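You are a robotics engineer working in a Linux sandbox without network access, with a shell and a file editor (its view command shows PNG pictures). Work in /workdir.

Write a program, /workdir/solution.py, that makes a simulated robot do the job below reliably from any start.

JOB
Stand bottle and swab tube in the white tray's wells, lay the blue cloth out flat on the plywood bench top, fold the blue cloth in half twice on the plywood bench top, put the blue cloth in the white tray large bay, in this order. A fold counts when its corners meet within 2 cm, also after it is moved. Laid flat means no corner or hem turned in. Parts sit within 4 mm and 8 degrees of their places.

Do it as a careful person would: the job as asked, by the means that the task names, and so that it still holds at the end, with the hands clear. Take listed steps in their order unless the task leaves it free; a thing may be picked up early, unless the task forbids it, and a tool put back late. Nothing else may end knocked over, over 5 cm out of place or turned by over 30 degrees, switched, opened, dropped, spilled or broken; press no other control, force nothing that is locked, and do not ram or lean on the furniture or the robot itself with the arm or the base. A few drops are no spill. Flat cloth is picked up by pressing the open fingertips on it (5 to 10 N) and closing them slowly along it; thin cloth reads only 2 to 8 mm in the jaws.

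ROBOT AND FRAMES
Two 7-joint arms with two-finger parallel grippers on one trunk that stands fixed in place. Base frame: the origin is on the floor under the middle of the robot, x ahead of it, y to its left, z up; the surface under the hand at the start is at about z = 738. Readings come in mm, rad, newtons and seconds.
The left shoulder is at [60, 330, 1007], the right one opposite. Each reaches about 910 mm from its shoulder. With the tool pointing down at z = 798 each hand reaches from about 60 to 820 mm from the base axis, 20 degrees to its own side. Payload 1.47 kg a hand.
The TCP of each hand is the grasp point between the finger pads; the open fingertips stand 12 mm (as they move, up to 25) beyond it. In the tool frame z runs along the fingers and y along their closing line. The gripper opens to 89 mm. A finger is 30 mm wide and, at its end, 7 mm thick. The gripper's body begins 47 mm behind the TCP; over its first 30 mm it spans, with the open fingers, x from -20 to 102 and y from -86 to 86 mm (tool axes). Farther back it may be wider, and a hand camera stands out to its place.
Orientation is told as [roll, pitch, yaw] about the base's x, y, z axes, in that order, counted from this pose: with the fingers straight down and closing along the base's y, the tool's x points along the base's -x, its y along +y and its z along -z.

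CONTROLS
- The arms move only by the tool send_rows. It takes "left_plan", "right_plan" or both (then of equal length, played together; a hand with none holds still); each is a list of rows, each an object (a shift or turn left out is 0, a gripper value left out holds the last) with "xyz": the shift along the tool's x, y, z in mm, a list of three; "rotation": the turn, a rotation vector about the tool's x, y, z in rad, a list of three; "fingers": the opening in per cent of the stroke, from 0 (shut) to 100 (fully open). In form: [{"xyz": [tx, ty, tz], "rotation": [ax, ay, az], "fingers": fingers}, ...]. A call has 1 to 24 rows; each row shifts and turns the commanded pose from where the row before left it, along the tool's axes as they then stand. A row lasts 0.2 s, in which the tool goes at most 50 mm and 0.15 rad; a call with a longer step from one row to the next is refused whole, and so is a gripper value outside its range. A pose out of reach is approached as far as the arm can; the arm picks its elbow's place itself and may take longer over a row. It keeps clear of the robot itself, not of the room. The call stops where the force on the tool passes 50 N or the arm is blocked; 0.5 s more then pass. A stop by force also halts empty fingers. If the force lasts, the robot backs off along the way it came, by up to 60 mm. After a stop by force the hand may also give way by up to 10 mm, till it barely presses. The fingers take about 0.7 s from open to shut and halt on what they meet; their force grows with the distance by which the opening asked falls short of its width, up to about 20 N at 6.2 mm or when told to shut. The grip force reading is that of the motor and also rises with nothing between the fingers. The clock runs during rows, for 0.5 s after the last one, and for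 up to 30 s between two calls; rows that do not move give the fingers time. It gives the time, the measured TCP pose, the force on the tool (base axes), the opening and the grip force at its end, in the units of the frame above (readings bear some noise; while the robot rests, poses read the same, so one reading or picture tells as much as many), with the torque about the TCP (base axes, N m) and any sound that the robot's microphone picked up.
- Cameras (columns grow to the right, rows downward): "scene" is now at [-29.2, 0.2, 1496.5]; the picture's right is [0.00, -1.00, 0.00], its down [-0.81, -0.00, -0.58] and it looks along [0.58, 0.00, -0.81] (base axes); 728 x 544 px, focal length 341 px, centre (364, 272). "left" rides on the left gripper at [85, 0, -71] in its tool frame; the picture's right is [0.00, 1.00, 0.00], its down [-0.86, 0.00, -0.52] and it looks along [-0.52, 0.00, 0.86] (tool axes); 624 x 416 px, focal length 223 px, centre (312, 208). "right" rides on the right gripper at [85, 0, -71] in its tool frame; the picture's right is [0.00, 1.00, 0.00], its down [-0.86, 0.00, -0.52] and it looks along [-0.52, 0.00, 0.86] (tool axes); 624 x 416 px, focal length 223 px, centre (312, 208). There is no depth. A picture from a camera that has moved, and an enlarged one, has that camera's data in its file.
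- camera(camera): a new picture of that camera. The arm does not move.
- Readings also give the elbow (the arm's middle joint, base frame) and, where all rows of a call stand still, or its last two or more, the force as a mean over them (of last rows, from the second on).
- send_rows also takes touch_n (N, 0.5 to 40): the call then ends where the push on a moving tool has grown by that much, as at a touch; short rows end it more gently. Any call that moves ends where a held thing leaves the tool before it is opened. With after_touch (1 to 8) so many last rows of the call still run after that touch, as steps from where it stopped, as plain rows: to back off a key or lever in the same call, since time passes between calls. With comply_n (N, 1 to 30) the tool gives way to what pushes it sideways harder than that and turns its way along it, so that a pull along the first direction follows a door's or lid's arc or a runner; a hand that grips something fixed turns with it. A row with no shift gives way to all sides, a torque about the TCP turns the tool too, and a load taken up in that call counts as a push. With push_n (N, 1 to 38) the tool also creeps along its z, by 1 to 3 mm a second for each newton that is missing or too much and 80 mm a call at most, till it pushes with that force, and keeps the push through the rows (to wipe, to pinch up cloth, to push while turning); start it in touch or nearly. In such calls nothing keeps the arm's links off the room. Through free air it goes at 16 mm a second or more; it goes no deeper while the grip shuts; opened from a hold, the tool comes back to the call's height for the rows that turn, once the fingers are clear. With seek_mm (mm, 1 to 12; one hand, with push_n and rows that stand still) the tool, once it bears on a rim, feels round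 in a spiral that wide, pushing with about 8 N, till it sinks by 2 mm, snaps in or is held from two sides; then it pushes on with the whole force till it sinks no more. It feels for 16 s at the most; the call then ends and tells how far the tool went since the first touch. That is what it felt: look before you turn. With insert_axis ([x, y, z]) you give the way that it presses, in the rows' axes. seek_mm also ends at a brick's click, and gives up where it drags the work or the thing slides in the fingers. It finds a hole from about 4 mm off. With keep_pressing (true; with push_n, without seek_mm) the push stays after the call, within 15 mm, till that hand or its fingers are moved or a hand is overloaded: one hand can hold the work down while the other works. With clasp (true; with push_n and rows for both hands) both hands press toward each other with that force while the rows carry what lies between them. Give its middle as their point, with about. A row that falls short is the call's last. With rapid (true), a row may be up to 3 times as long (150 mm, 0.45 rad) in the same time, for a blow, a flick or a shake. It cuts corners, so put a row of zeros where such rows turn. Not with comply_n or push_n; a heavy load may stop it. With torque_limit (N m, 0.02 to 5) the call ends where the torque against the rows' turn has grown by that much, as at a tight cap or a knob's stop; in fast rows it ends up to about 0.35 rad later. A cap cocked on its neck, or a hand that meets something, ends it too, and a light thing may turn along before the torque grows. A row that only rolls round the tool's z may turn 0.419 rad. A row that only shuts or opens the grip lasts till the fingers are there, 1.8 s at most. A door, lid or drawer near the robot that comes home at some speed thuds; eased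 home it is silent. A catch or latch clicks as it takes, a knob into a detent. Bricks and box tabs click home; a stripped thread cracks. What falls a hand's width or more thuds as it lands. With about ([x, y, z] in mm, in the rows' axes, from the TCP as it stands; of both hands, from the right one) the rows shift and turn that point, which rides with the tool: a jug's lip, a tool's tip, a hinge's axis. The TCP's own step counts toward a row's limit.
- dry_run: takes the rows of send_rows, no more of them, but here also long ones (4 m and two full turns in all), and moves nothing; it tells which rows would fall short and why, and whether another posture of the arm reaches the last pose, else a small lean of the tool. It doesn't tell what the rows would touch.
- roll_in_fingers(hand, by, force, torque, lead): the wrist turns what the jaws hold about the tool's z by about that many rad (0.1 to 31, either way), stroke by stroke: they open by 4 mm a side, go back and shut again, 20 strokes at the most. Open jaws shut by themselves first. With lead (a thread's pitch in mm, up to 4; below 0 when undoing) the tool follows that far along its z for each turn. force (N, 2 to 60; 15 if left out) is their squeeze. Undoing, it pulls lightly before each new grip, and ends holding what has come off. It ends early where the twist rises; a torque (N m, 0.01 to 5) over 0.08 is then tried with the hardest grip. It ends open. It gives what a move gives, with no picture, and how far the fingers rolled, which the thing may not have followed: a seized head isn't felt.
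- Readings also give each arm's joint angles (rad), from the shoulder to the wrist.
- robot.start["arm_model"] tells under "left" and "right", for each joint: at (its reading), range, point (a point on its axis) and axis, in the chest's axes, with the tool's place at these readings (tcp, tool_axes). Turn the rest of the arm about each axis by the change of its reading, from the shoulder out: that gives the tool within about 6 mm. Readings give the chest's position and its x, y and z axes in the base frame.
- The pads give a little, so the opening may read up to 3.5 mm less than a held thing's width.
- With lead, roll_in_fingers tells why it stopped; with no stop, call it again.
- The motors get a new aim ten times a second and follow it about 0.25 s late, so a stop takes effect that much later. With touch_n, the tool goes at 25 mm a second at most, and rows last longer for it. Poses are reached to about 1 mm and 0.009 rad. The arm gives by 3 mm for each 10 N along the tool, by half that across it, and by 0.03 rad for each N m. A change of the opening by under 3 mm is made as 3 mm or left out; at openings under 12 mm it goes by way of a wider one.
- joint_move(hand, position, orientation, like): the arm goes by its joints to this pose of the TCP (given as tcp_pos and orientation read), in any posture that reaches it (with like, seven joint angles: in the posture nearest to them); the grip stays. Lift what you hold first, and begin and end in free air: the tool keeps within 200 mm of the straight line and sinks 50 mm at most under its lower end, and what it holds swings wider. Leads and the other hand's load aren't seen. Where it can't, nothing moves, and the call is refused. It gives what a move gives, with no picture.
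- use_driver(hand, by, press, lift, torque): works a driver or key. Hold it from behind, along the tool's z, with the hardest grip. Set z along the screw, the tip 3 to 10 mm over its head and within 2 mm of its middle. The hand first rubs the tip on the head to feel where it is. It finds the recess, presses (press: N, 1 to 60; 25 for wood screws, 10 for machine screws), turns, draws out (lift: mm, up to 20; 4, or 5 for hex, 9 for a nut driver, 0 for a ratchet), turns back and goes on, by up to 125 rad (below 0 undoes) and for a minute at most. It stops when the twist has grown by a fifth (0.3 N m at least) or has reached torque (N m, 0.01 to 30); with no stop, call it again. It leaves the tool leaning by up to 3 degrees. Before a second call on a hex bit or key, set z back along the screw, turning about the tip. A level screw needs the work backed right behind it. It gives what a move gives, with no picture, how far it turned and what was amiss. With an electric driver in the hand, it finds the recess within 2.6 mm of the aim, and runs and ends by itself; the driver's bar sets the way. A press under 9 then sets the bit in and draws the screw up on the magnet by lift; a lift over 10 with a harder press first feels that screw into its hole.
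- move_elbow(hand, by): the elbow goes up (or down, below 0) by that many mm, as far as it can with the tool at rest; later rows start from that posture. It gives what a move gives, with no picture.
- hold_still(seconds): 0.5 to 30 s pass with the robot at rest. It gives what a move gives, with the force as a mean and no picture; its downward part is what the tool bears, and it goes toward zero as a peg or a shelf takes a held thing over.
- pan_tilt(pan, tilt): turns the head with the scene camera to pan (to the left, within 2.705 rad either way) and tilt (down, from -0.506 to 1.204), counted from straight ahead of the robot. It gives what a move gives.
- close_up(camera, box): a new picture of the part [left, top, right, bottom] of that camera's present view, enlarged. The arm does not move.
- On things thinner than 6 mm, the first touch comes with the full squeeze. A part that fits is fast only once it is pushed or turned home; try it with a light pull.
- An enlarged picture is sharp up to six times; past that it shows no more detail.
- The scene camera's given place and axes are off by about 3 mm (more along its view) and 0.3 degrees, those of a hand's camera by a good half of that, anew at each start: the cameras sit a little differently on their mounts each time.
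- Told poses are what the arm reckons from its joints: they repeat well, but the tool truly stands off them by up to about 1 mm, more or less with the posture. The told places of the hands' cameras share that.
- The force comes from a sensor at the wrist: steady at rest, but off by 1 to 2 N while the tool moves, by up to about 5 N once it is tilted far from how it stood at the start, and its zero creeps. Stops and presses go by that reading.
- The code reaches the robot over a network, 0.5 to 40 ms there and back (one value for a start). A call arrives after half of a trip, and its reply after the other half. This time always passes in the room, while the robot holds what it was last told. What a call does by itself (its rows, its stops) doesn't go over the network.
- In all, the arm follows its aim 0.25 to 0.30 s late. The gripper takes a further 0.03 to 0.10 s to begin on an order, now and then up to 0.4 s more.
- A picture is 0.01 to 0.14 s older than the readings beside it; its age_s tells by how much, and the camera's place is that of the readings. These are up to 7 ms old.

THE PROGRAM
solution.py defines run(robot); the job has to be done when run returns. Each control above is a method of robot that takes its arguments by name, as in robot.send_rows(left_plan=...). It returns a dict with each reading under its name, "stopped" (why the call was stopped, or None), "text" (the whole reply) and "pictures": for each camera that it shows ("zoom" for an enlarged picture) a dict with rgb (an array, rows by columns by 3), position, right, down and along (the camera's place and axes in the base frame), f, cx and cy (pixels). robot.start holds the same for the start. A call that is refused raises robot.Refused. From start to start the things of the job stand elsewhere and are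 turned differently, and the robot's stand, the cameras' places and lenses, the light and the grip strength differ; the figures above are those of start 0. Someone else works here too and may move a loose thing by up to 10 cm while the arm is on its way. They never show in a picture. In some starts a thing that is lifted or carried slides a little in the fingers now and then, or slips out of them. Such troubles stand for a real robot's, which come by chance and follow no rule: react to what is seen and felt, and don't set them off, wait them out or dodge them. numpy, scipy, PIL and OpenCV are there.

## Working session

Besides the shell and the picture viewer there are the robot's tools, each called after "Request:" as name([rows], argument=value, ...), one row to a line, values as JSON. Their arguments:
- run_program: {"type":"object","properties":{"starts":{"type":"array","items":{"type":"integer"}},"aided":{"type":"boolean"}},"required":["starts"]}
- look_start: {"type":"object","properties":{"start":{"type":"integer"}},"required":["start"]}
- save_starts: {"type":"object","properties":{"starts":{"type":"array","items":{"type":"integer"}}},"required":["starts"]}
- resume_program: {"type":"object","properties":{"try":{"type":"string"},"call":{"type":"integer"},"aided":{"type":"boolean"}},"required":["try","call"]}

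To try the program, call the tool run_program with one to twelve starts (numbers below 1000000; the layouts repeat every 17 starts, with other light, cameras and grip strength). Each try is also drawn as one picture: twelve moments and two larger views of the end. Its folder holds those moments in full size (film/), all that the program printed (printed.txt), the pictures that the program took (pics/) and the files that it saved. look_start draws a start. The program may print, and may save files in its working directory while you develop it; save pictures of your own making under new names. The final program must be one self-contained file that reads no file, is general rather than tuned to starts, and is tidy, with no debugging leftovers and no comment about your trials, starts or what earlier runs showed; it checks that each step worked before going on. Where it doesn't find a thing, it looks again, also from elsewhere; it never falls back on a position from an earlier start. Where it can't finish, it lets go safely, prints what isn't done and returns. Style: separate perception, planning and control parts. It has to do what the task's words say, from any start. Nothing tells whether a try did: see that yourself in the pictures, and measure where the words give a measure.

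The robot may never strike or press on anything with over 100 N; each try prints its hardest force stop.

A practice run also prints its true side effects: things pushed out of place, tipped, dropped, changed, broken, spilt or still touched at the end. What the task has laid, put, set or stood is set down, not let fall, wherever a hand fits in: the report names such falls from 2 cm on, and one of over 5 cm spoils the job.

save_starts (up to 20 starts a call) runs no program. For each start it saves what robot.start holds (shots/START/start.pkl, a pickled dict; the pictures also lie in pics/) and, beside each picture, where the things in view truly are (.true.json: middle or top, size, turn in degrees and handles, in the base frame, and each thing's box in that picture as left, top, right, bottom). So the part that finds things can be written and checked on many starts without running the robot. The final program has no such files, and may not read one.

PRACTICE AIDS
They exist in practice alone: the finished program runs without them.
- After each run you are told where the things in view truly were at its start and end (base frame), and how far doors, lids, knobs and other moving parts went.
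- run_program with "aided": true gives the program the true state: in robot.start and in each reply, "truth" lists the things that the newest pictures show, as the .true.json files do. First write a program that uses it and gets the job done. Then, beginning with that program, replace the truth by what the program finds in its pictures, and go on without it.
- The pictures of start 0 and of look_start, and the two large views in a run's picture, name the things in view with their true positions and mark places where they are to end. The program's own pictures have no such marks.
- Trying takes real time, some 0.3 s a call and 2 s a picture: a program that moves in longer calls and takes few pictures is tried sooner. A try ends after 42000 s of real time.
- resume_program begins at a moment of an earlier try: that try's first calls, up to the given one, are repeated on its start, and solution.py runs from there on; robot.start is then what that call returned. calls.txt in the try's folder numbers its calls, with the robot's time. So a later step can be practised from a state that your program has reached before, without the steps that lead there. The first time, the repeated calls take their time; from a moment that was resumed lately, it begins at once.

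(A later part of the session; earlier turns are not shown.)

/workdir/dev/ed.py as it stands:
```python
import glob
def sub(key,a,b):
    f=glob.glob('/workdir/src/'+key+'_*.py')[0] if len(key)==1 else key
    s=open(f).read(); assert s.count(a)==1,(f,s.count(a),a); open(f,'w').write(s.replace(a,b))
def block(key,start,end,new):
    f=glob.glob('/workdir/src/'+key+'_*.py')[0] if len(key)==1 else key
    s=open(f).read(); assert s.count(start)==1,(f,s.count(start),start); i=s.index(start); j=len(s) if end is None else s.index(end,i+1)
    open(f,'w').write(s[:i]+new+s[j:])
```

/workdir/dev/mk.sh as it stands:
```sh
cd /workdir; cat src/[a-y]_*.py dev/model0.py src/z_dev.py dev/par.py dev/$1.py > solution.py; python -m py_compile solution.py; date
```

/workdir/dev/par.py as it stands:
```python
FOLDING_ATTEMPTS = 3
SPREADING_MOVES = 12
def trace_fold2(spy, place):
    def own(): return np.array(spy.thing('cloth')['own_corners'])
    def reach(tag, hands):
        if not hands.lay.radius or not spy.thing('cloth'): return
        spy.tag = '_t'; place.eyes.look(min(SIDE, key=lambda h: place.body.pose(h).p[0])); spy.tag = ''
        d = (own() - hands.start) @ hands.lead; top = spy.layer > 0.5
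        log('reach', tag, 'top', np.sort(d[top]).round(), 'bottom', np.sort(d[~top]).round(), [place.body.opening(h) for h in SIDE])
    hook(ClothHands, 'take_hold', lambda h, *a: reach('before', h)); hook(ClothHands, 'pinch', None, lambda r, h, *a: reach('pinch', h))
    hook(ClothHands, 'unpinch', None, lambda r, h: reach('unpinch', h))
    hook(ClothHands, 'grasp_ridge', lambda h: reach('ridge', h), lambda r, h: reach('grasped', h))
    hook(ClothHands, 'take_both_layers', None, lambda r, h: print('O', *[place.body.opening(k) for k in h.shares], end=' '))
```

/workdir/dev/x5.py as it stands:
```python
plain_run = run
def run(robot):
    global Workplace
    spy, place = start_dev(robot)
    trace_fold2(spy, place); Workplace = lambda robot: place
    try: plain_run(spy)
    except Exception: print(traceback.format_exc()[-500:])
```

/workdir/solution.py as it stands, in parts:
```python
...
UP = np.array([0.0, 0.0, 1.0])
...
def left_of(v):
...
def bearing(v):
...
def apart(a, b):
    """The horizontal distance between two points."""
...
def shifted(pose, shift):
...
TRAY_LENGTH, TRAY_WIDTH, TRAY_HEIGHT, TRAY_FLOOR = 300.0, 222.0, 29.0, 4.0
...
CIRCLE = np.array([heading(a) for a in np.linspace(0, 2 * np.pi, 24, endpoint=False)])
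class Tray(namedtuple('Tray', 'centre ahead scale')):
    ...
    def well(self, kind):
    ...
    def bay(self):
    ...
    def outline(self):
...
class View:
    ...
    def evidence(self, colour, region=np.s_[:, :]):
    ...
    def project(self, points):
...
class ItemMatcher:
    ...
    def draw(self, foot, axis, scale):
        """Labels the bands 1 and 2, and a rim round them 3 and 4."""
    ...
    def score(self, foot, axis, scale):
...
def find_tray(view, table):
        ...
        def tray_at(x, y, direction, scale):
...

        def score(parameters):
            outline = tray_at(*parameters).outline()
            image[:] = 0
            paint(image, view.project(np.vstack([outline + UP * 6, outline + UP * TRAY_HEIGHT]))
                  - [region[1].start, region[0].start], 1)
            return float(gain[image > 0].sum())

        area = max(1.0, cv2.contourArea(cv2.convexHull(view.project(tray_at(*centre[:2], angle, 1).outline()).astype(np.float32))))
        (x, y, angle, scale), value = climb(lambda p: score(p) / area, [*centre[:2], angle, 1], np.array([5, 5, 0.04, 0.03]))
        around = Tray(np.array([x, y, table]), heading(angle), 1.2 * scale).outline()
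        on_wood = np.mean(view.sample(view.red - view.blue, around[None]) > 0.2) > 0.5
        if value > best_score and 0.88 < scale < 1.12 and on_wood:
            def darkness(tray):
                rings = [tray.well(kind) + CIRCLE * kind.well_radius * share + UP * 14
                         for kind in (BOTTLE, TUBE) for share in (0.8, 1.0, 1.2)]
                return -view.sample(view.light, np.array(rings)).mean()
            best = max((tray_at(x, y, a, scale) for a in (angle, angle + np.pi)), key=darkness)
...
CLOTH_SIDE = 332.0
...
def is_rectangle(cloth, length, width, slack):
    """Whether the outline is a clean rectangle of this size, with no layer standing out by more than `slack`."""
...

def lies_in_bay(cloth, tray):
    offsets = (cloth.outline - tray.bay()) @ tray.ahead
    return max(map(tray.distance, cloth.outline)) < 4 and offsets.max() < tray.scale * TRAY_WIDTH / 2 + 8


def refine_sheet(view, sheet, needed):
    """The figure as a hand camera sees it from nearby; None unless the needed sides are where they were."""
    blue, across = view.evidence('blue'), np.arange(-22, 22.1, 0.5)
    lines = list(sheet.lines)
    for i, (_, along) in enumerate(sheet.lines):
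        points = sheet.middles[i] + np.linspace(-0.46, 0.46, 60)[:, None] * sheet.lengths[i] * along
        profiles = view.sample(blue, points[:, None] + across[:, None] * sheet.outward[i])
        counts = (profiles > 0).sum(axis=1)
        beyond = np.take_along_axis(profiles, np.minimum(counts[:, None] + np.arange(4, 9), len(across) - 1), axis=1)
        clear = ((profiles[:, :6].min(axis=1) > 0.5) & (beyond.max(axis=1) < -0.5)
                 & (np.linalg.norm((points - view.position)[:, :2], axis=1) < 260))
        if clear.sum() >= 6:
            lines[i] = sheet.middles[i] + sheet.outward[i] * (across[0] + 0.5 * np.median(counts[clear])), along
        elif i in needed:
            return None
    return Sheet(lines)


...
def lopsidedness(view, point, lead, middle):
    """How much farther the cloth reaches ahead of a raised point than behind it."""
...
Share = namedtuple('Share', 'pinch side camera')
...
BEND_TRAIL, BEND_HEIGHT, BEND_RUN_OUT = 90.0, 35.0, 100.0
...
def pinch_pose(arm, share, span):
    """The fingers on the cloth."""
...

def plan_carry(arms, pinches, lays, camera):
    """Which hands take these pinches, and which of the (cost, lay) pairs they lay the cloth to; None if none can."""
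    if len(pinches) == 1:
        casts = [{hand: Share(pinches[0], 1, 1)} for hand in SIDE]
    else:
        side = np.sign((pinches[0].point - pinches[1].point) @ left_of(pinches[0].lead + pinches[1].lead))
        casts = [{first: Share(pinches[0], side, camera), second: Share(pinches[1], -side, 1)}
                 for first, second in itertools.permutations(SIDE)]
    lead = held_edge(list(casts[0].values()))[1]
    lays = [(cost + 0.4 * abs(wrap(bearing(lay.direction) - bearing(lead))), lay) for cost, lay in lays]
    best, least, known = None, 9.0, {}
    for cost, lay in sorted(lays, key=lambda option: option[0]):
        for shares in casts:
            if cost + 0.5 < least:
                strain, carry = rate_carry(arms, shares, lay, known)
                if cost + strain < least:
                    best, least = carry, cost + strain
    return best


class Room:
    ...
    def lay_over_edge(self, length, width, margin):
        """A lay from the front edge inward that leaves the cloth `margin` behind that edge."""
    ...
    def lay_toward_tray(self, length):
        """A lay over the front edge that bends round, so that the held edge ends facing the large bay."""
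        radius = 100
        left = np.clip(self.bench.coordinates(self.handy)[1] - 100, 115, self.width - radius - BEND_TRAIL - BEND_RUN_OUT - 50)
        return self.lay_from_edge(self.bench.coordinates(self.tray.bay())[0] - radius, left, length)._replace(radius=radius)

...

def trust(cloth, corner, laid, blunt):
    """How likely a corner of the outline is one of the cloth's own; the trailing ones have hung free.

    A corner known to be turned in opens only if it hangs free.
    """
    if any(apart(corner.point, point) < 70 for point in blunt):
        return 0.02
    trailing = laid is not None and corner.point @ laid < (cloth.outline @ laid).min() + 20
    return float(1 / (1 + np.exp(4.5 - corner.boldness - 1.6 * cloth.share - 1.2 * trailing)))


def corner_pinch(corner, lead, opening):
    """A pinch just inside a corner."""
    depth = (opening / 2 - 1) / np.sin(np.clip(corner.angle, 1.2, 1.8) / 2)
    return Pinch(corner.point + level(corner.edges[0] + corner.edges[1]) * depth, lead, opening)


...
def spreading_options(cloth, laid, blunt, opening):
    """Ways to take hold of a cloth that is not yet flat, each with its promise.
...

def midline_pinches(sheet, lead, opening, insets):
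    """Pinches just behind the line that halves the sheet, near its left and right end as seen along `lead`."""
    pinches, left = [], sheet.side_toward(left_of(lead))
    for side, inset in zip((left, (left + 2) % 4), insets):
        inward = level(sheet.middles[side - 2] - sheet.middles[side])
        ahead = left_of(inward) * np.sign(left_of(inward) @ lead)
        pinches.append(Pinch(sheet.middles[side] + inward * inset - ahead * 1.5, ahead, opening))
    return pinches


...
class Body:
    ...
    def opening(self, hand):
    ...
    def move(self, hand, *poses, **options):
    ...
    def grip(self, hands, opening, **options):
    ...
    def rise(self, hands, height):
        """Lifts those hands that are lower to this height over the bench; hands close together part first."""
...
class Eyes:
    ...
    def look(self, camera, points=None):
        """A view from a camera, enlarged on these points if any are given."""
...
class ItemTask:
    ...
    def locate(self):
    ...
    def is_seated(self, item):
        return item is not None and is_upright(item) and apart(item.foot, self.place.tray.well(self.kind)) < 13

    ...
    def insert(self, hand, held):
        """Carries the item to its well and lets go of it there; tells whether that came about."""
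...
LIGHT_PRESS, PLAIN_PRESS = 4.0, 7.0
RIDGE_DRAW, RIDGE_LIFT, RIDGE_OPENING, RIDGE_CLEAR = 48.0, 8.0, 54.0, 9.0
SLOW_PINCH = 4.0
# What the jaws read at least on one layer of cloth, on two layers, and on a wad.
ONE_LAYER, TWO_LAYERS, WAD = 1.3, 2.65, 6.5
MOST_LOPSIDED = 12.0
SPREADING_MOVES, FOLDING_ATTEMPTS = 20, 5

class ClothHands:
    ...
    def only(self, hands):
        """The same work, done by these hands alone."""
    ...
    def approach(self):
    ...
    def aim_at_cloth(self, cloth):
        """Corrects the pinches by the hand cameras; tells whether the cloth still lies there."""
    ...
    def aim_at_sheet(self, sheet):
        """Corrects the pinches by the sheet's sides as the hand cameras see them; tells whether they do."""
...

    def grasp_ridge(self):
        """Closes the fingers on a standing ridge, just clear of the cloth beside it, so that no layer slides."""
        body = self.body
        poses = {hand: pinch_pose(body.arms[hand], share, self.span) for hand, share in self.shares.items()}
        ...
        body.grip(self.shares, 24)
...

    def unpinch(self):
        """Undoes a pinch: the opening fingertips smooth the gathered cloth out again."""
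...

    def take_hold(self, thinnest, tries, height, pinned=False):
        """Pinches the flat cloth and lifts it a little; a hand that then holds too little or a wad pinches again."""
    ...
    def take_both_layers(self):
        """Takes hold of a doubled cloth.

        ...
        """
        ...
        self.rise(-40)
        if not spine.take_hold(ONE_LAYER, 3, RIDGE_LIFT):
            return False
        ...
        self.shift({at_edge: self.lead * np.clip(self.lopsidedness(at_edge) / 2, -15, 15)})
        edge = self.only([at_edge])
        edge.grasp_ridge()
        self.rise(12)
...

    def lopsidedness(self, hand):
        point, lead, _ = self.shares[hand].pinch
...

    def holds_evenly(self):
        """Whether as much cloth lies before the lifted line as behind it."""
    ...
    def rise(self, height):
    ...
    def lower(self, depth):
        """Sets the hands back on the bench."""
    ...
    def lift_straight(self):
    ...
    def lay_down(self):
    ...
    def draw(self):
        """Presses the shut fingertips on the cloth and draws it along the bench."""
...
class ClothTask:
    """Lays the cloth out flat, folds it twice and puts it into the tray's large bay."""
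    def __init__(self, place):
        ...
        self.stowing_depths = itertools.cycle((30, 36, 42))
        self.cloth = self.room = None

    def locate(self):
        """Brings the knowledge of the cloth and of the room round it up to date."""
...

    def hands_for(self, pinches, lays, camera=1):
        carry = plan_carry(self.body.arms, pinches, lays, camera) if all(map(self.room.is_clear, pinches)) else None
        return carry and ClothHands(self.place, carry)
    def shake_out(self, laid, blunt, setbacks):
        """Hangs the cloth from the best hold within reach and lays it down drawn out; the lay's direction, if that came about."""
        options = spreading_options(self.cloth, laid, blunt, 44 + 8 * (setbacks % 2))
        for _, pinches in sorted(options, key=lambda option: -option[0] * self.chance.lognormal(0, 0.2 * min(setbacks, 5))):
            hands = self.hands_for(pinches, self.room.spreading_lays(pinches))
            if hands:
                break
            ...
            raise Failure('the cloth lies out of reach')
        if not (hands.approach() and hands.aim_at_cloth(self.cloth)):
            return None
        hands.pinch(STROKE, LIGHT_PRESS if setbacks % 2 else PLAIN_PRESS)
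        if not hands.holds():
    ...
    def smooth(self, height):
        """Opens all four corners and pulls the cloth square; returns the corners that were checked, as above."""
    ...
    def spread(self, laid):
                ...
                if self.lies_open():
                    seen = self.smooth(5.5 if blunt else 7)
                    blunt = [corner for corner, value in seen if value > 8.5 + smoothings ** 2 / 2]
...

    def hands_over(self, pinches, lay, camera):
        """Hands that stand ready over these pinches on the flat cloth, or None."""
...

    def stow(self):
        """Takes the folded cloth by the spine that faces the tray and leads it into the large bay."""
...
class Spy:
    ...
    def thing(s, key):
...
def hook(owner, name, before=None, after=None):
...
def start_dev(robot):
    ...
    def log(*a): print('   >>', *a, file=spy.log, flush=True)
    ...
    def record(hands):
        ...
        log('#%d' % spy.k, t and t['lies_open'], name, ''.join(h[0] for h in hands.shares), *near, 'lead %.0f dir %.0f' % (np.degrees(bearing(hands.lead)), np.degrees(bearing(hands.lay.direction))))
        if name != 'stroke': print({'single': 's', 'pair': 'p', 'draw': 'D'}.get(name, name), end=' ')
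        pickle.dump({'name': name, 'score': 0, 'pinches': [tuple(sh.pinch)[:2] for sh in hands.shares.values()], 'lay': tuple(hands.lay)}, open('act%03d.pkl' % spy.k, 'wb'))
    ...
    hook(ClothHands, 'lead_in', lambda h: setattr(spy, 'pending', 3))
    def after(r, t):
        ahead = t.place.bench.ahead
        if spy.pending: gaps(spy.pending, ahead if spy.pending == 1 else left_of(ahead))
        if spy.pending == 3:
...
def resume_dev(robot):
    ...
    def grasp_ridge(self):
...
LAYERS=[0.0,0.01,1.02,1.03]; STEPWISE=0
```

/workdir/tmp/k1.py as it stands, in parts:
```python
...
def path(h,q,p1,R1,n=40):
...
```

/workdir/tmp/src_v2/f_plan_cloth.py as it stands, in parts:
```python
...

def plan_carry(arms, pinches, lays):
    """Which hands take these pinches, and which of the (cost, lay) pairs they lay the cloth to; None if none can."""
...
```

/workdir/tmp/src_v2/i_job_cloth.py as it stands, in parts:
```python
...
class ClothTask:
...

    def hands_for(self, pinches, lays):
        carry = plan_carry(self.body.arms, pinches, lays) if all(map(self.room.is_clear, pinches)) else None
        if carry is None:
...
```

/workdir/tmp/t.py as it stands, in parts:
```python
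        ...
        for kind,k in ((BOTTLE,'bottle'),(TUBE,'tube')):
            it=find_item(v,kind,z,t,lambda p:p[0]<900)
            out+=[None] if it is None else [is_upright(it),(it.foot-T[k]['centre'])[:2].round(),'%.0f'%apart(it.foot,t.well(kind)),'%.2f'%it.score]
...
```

```bash
cd /workdir && cat > tmp/e.py <<'EOF'
import sys; sys.path.insert(0,'dev')
from ed import *
sub('b','''        area = max(1.0, cv2.contourArea(cv2.convexHull(view.project(tray_at(*centre[:2], angle, 1).outline()).astype(np.float32))))
''','''        score([*centre[:2], angle, 1])
        area = max(np.sum((image > 0) & (view.evidence('blue', region) < 0)), 0.4 * image.sum(), 1)
''')
sub('h',"self.place.tray.well(self.kind)) < 13","self.place.tray.well(self.kind)) < 16")
block('c','def lies_in_bay','def refine_sheet','''def lies_in_bay(cloth, tray):
    """Whether the cloth lies between the walls of the tray's large bay."""
    return (max(map(tray.distance, cloth.outline)) < 4 and abs((cloth.sheet.middle - tray.bay()) @ left_of(tray.ahead)) < 22
            and ((cloth.outline - tray.bay()) @ tray.ahead).max() < tray.scale * TRAY_WIDTH / 2 + 8)


''')
sub('i',"RIDGE_DRAW, RIDGE_LIFT, RIDGE_OPENING, RIDGE_CLEAR = 48.0, 8.0, 54.0, 9.0","RIDGE_DRAW, RIDGE_LIFT, RIDGE_OPENING = 48.0, 8.0, 54.0")
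block('i','    def grasp_ridge(self):','    def unpinch','''    def grasp_ridge(self, hand):
        """Shuts a hand on a standing ridge, as high up as it gets both layers; lower down it would drag the top one."""
        body = self.body
        pose = pinch_pose(body.arms[hand], self.shares[hand], self.span)
        body.move(hand, shifted(pose, UP * 42), opening=RIDGE_OPENING)
        for height in (17, 13, 9, 5):
            body.grip([hand], RIDGE_OPENING)
            body.move(hand, shifted(pose, UP * height), step=15, settle=1)
            body.grip([hand], 0)
            if body.opening(hand) > TWO_LAYERS:
                return True
        return False

''')
block('i','        edge = self.only([at_edge])\n','    def lopsidedness(self','''        if self.grasp_ridge(at_edge):
            return True
        self.body.grip(self.shares, 30)
        self.rise(60)
        return False

''')
sub('i',"if not spine.take_hold(ONE_LAYER, 3, RIDGE_LIFT):","if not spine.take_hold(SPINE, 3, RIDGE_LIFT):")
sub('i','''# What the jaws read at least on one layer of cloth, on two layers, and on a wad.
ONE_LAYER, TWO_LAYERS, WAD = 1.3, 2.65, 6.5''','''# What the jaws read at least on a pinch of one layer of cloth, of a spine, of two layers, and on a wad.
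ONE_LAYER, SPINE, TWO_LAYERS, WAD = 1.3, 1.8, 2.65, 6.5''')
sub('i',"def hands_for(self, pinches, lays, camera=1):","def hands_for(self, pinches, lays):")
sub('i',"plan_carry(self.body.arms, pinches, lays, camera)","plan_carry(self.body.arms, pinches, lays)")
sub('f',"def plan_carry(arms, pinches, lays, camera):","def plan_carry(arms, pinches, lays):")
sub('f',"casts = [{first: Share(pinches[0], side, camera), second: Share(pinches[1], -side, 1)}","casts = [{first: Share(pinches[0], side, -side), second: Share(pinches[1], -side, side)}")
block('i','    def hands_over(','    def stow(','''    def hands_over(self, pinches, lay):
        """Hands that stand ready over these pinches on the flat cloth, or None."""
        hands = self.hands_for(pinches, [(0, lay)])
        return hands if hands and hands.approach() and hands.aim_at_sheet(self.cloth.sheet) else None

    def fold_across(self):
        """Lifts the flat cloth by a middle line and lays it down doubled, with the spine away from the robot."""
        lay = self.room.lay_over_edge(CLOTH_SIDE / 2 - 22, CLOTH_SIDE, 80)
        options = [midline_pinches(self.cloth.sheet, lead, 44, (22, 22))
                   for lead in folding_leads(self.place.bench.ahead, self.checked_corners)]
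        hands = self.hands_over(next((pinches for pinches in options if self.hands_for(pinches, [(0, lay)])), options[0]), lay)
        if not (hands and hands.take_hold(ONE_LAYER, 3, 20)):
            return
        if hands.holds_evenly():
            hands.lift_straight()
            hands.lay_down()
        else:
            hands.lower(43)
            hands.unpinch()

    def fold_again(self):
        """Does the same with the doubled cloth; the new spine comes to face the tray and is drawn on till all layers lie taut."""
        left = left_of(self.place.bench.ahead)
        hands = self.hands_over(midline_pinches(self.cloth.sheet, left, 48, (22, 20)), self.room.lay_toward_tray(CLOTH_SIDE / 2 - 26))
        if hands and hands.take_both_layers():
            hands.lift_straight()
            hands.lay_down()
            self.locate()
            if is_rectangle(self.cloth, CLOTH_SIDE / 2, CLOTH_SIDE / 2, 25):
                self.draw(left * 18)

''')
sub('f','def midline_pinches(','''def folding_leads(ahead, corners):
    """Leads for the first fold, best first. The right one of the trailing corners ends on top and should not be curled."""
    def cost(lead):
        _, blunt = min(corners, key=lambda corner: corner[0] @ (lead + left_of(lead)))
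        return max(blunt, 4) - 2 * (lead @ ahead)

    return sorted((ahead, left_of(ahead), -left_of(ahead)), key=cost)


def midline_pinches(''')
sub('i',"        self.cloth = self.room = None\n","        self.cloth = self.room = None\n        self.checked_corners = []\n")
sub('i',"seen = self.smooth(5.5 if blunt else 7)","seen = self.checked_corners = self.smooth(5.5 if blunt else 7)")
block('f','def trust(','def corner_pinch','''def trust(cloth, corner, laid, blunt):
    """How well a corner of the outline serves as a hold; the trailing ones have hung free, so they are likely the cloth's own.

    A blunt corner may be turned in and has to hang free. If it has, it is curled and a pinch bends it back.
    """
    trailing = laid is not None and corner.point @ laid < (cloth.outline @ laid).min() + 20
    if any(apart(corner.point, point) < 70 for point in blunt):
        return 3.0 if trailing else 0.02
    return float(1 / (1 + np.exp(4.5 - corner.boldness - 1.6 * cloth.share - 1.2 * trailing)))


''')
sub('i','''        options = spreading_options(self.cloth, laid, blunt, 44 + 8 * (setbacks % 2))
''','''        options = spreading_options(self.cloth, laid, blunt, 44 + 8 * (setbacks % 2))
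        if self.cloth.share < 0.6 and self.vain_pairs >= 2:
            options = [option for option in options if len(option[1]) == 1]
''')
sub('i',"        if not (hands.approach() and hands.aim_at_cloth(self.cloth)):\n            return None\n","        self.vain_pairs = (len(pinches) - 1) * (self.vain_pairs + 1 if setbacks else 1)\n        if not (hands.approach() and hands.aim_at_cloth(self.cloth)):\n            return None\n")
sub('i',"if self.cloth.share < 0.6 and self.vain_pairs >= 2:","if self.cloth.share < 0.6 and setbacks and self.vain_pairs >= 2:")
sub('i',"        self.checked_corners = []\n","        self.checked_corners, self.vain_pairs = [], 0\n")
sub('f',"self.width - radius - BEND_TRAIL - BEND_RUN_OUT - 50","self.width - radius - BEND_TRAIL - BEND_RUN_OUT - 60")
sub('z',"    def after(r, t):\n        ahead = t.place.bench.ahead\n","""    hook(ClothHands, 'draw', lambda h: h.span < 150 and setattr(spy, 'pending', 2))
    def after(r, t):
        ahead = t.place.bench.ahead
        if spy.pending > 1:
            c = t.cloth.sheet.corners; spy.tag = '_c'; t.eyes.look('scene', c[np.argmin(c @ (ahead + left_of(ahead)))] + CIRCLE * 50); spy.tag = ''
""")
sub('z',"        if name != 'stroke': print(","        if name == 'fold1' and abs(bearing(hands.lead)) > 0.8: name += 'LR'[int(bearing(hands.lead) < 0)]\n        if name != 'stroke': print(")
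sub('dev/par.py',"lambda h: reach('ridge', h), lambda r, h: reach('grasped', h))","lambda h, k: reach('ridge', h), lambda r, h, k: reach('grasped', h))")
sub('dev/par.py',"SPREADING_MOVES = 12","SPREADING_MOVES = 14")
sub('dev/par.py',"FOLDING_ATTEMPTS = 3","FOLDING_ATTEMPTS = 2")
EOF
python tmp/e.py; sed -i 's/lambda p:p\[0\]<900/lambda p:p[0]<900 and p[1]>-400/' tmp/t.py; python tmp/t.py | cut -c1-100 | awk 'NR%2'; cat > dev/x25.py <<'EOF'
def trace_stow(spy, place):
    def show(tag):
        spy.tag = '_w'; place.eyes.look('left'); spy.tag = ''; lead = left_of(place.bench.ahead)
        q = np.array(spy.thing('cloth')['own_corners'])[np.argsort(spy.layer)]; q = q - q[0]
        log('stowing', tag, *['(%.0f %.0f %.0f)' % (-v @ lead, v @ left_of(lead), v[2]) for v in q[1:]])
    hook(ClothHands, 'pinch', None, lambda r, h, p, f, pinned=False: pinned and spy.thing('cloth') and show('pinched'))
    hook(ClothHands, 'let_go', lambda h, o: o < 30 and spy.thing('cloth') and show('in'))
EOF
cat dev/x25.py >> dev/par.py; sed -i 's/trace_fold2(spy, place); Workplace/trace_fold2(spy, place); trace_stow(spy, place); Workplace/' dev/x5.py; cat > dev/x25.py <<'EOF'
def run(robot):
    spy, place = resume_dev(robot); task = ClothTask(place)
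    spy.layer = np.array(LAYERS)
    trace_fold2(spy, place); trace_stow(spy, place)
    task.locate(); task.fold_again(); task.stow(); task.locate()
    print(*[l[6:] for l in open('log.txt') if '>> reach' in l or '>> offsets' in l or '>> stowing' in l])
EOF
sh dev/mk.sh x25 && echo "LAYERS=[0.0,0.01,1.02,1.03]" >> solution.py
```

```text
056_start34/snap081_scene [-5.  0.] False [-457.  364.] 579 0.71 False [-368.  548.] 655 0.64
056_start37/snap076_scene [5. 5.] True [9. 8.] 8 0.63 True [6. 6.] 4 0.50
056_start41/snap124_scene [-3.  0.] True [4. 3.] 10 0.57 True [-1.  1.] 3 0.51
056_start45/snap108_scene [4. 3.] True [10.  6.] 9 0.63 True [6. 4.] 2 0.51
062_start35/snap124_scene [-5. -6.] False [-395.  466.] 612 0.37 True [-6. -7.] 5 0.44
062_start36/snap209_scene [-1. -1.] None True [-1. -1.] 3 0.50
062_start37/snap079_scene [5. 5.] True [10.  7.] 7 0.61 True [5. 6.] 4 0.49
062_start39/snap155_scene [-0.  5.] True [-463.  333.] 567 0.32 True [0. 5.] 4 0.43
062_start40/snap204_scene [ 6. 12.] True [11. 14.] 4 0.56 True [10. 11.] 5 0.54
062_start42/snap146_scene [-1.  1.] True [2. 3.] 6 0.66 True [1. 1.] 5 0.53
062_start43/snap111_scene [ 1. -0.] None None
062_start44/snap208_scene [ 4. -1.] True [10.  2.] 9 0.42 False [-379.  571.] 684 0.65
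062_start45/snap124_scene [3. 3.] True [10.  5.] 9 0.62 True [5. 4.] 4 0.54
062_start45/snap126_scene [3. 3.] True [10.  5.] 9 0.62 True [6. 4.] 4 0.54
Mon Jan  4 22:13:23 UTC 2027
```

Request:
resume_program(try="035_start2", call=271, aided=true)

```text
start 2: the program ran to its end; ended at 616 s after 73 calls; force stops 0; side effects: none; picture: runs/067_start2/film.png
truly, at the start (base frame, mm): orange cleaner bottle middle [427.0, -161.0, 760.0], turned -85.0 degrees; green swab tube middle [424.0, -218.0, 754.0], turned -91.0 degrees; blue cloth middle [579.0, -156.0, 762.0], its own corners [[704.0, -212.0, 742.0], [654.0, -131.0, 742.0], [504.0, -99.0, 742.0], [529.0, -219.0, 753.0]], 28% lying open; plywood bench top top [659.0, 296.0, 742.0], turned -86.0 degrees; white tray large bay top [421.0, 378.0, 745.0], turned -86.0 degrees; white cleaning tray middle [457.0, 381.0, 756.0], turned -86.0 degrees
truly, at the end (base frame, mm): orange cleaner bottle middle [561.0, 439.0, 804.0], turned -54.0 degrees; green swab tube middle [569.0, 336.0, 785.0], turned -62.0 degrees; blue cloth middle [423.0, 376.0, 748.0], its own corners [[359.0, 278.0, 753.0], [355.0, 285.0, 747.0], [354.0, 292.0, 746.0], [360.0, 297.0, 751.0]], 27% lying open; plywood bench top top [659.0, 296.0, 742.0], turned -86.0 degrees; white tray large bay top [421.0, 378.0, 745.0], turned -86.0 degrees; white cleaning tray middle [457.0, 380.0, 756.0], turned -86.0 degrees
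50 fold2 o 4.0 e3 O 2.9 4.0 26 G2=16 D 26 G2=16 stow o 4.0 27 G3=19 reach before top [-167.  170.] bottom [-175.  156.] [48.1, 48.1]
 reach pinch top [-163.  167.] bottom [-171.  152.] [48.1, 4.0]
 reach ridge top [-143.  143.] bottom [-151.  127.] [48.1, 4.0]
 reach grasped top [-129.  125.] bottom [-147.  127.] [2.9, 4.0]
 offsets (8 2 1) (15 1 6) (1 4 3)
 offsets (8 2 1) (15 1 6) (1 4 3)
 stowing pinched (8 2 1) (15 0 6) (-4 1 5)
 stowing in (7 -0 1) (14 -4 7) (-5 -7 5)
 offsets (7 -0 1) (14 -4 7) (-5 -6 5)
```

```bash
cd /workdir; ls; wc -l src/*.py; cat dev/mk.sh; cat dev/par.py; cat dev/x5.py
```

```text
__pycache__
dev
pics
runs
shots
solution.py
src
start0
tmp
   113 src/a_geometry.py
   422 src/b_perception.py
   201 src/c_see_cloth.py
   101 src/d_arm.py
    81 src/e_plan_items.py
   317 src/f_plan_cloth.py
   179 src/g_control.py
   283 src/h_job_items.py
   418 src/i_job_cloth.py
    30 src/j_run.py
   138 src/z_dev.py
  2283 total
cd /workdir; cat src/[a-y]_*.py dev/model0.py src/z_dev.py dev/par.py dev/$1.py > solution.py; python -m py_compile solution.py; date
FOLDING_ATTEMPTS = 2
SPREADING_MOVES = 14
def trace_fold2(spy, place):
    def own(): return np.array(spy.thing('cloth')['own_corners'])
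    def reach(tag, hands):
        if not hands.lay.radius or not spy.thing('cloth'): return
        spy.tag = '_t'; place.eyes.look(min(SIDE, key=lambda h: place.body.pose(h).p[0])); spy.tag = ''
        d = (own() - hands.start) @ hands.lead; top = spy.layer > 0.5
        log('reach', tag, 'top', np.sort(d[top]).round(), 'bottom', np.sort(d[~top]).round(), [place.body.opening(h) for h in SIDE])
    hook(ClothHands, 'take_hold', lambda h, *a: reach('before', h)); hook(ClothHands, 'pinch', None, lambda r, h, *a: reach('pinch', h))
    hook(ClothHands, 'unpinch', None, lambda r, h: reach('unpinch', h))
    hook(ClothHands, 'grasp_ridge', lambda h, k: reach('ridge', h), lambda r, h, k: reach('grasped', h))
    hook(ClothHands, 'take_both_layers', None, lambda r, h: print('O', *[place.body.opening(k) for k in h.shares], end=' '))
def trace_stow(spy, place):
    def show(tag):
        spy.tag = '_w'; place.eyes.look('left'); spy.tag = ''; lead = left_of(place.bench.ahead)
        q = np.array(spy.thing('cloth')['own_corners'])[np.argsort(spy.layer)]; q = q - q[0]
        log('stowing', tag, *['(%.0f %.0f %.0f)' % (-v @ lead, v @ left_of(lead), v[2]) for v in q[1:]])
    hook(ClothHands, 'pinch', None, lambda r, h, p, f, pinned=False: pinned and spy.thing('cloth') and show('pinched'))
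    hook(ClothHands, 'let_go', lambda h, o: o < 30 and spy.thing('cloth') and show('in'))
plain_run = run
def run(robot):
    global Workplace
    spy, place = start_dev(robot)
    trace_fold2(spy, place); trace_stow(spy, place); Workplace = lambda robot: place
    try: plain_run(spy)
    except Exception: print(traceback.format_exc()[-500:])
```

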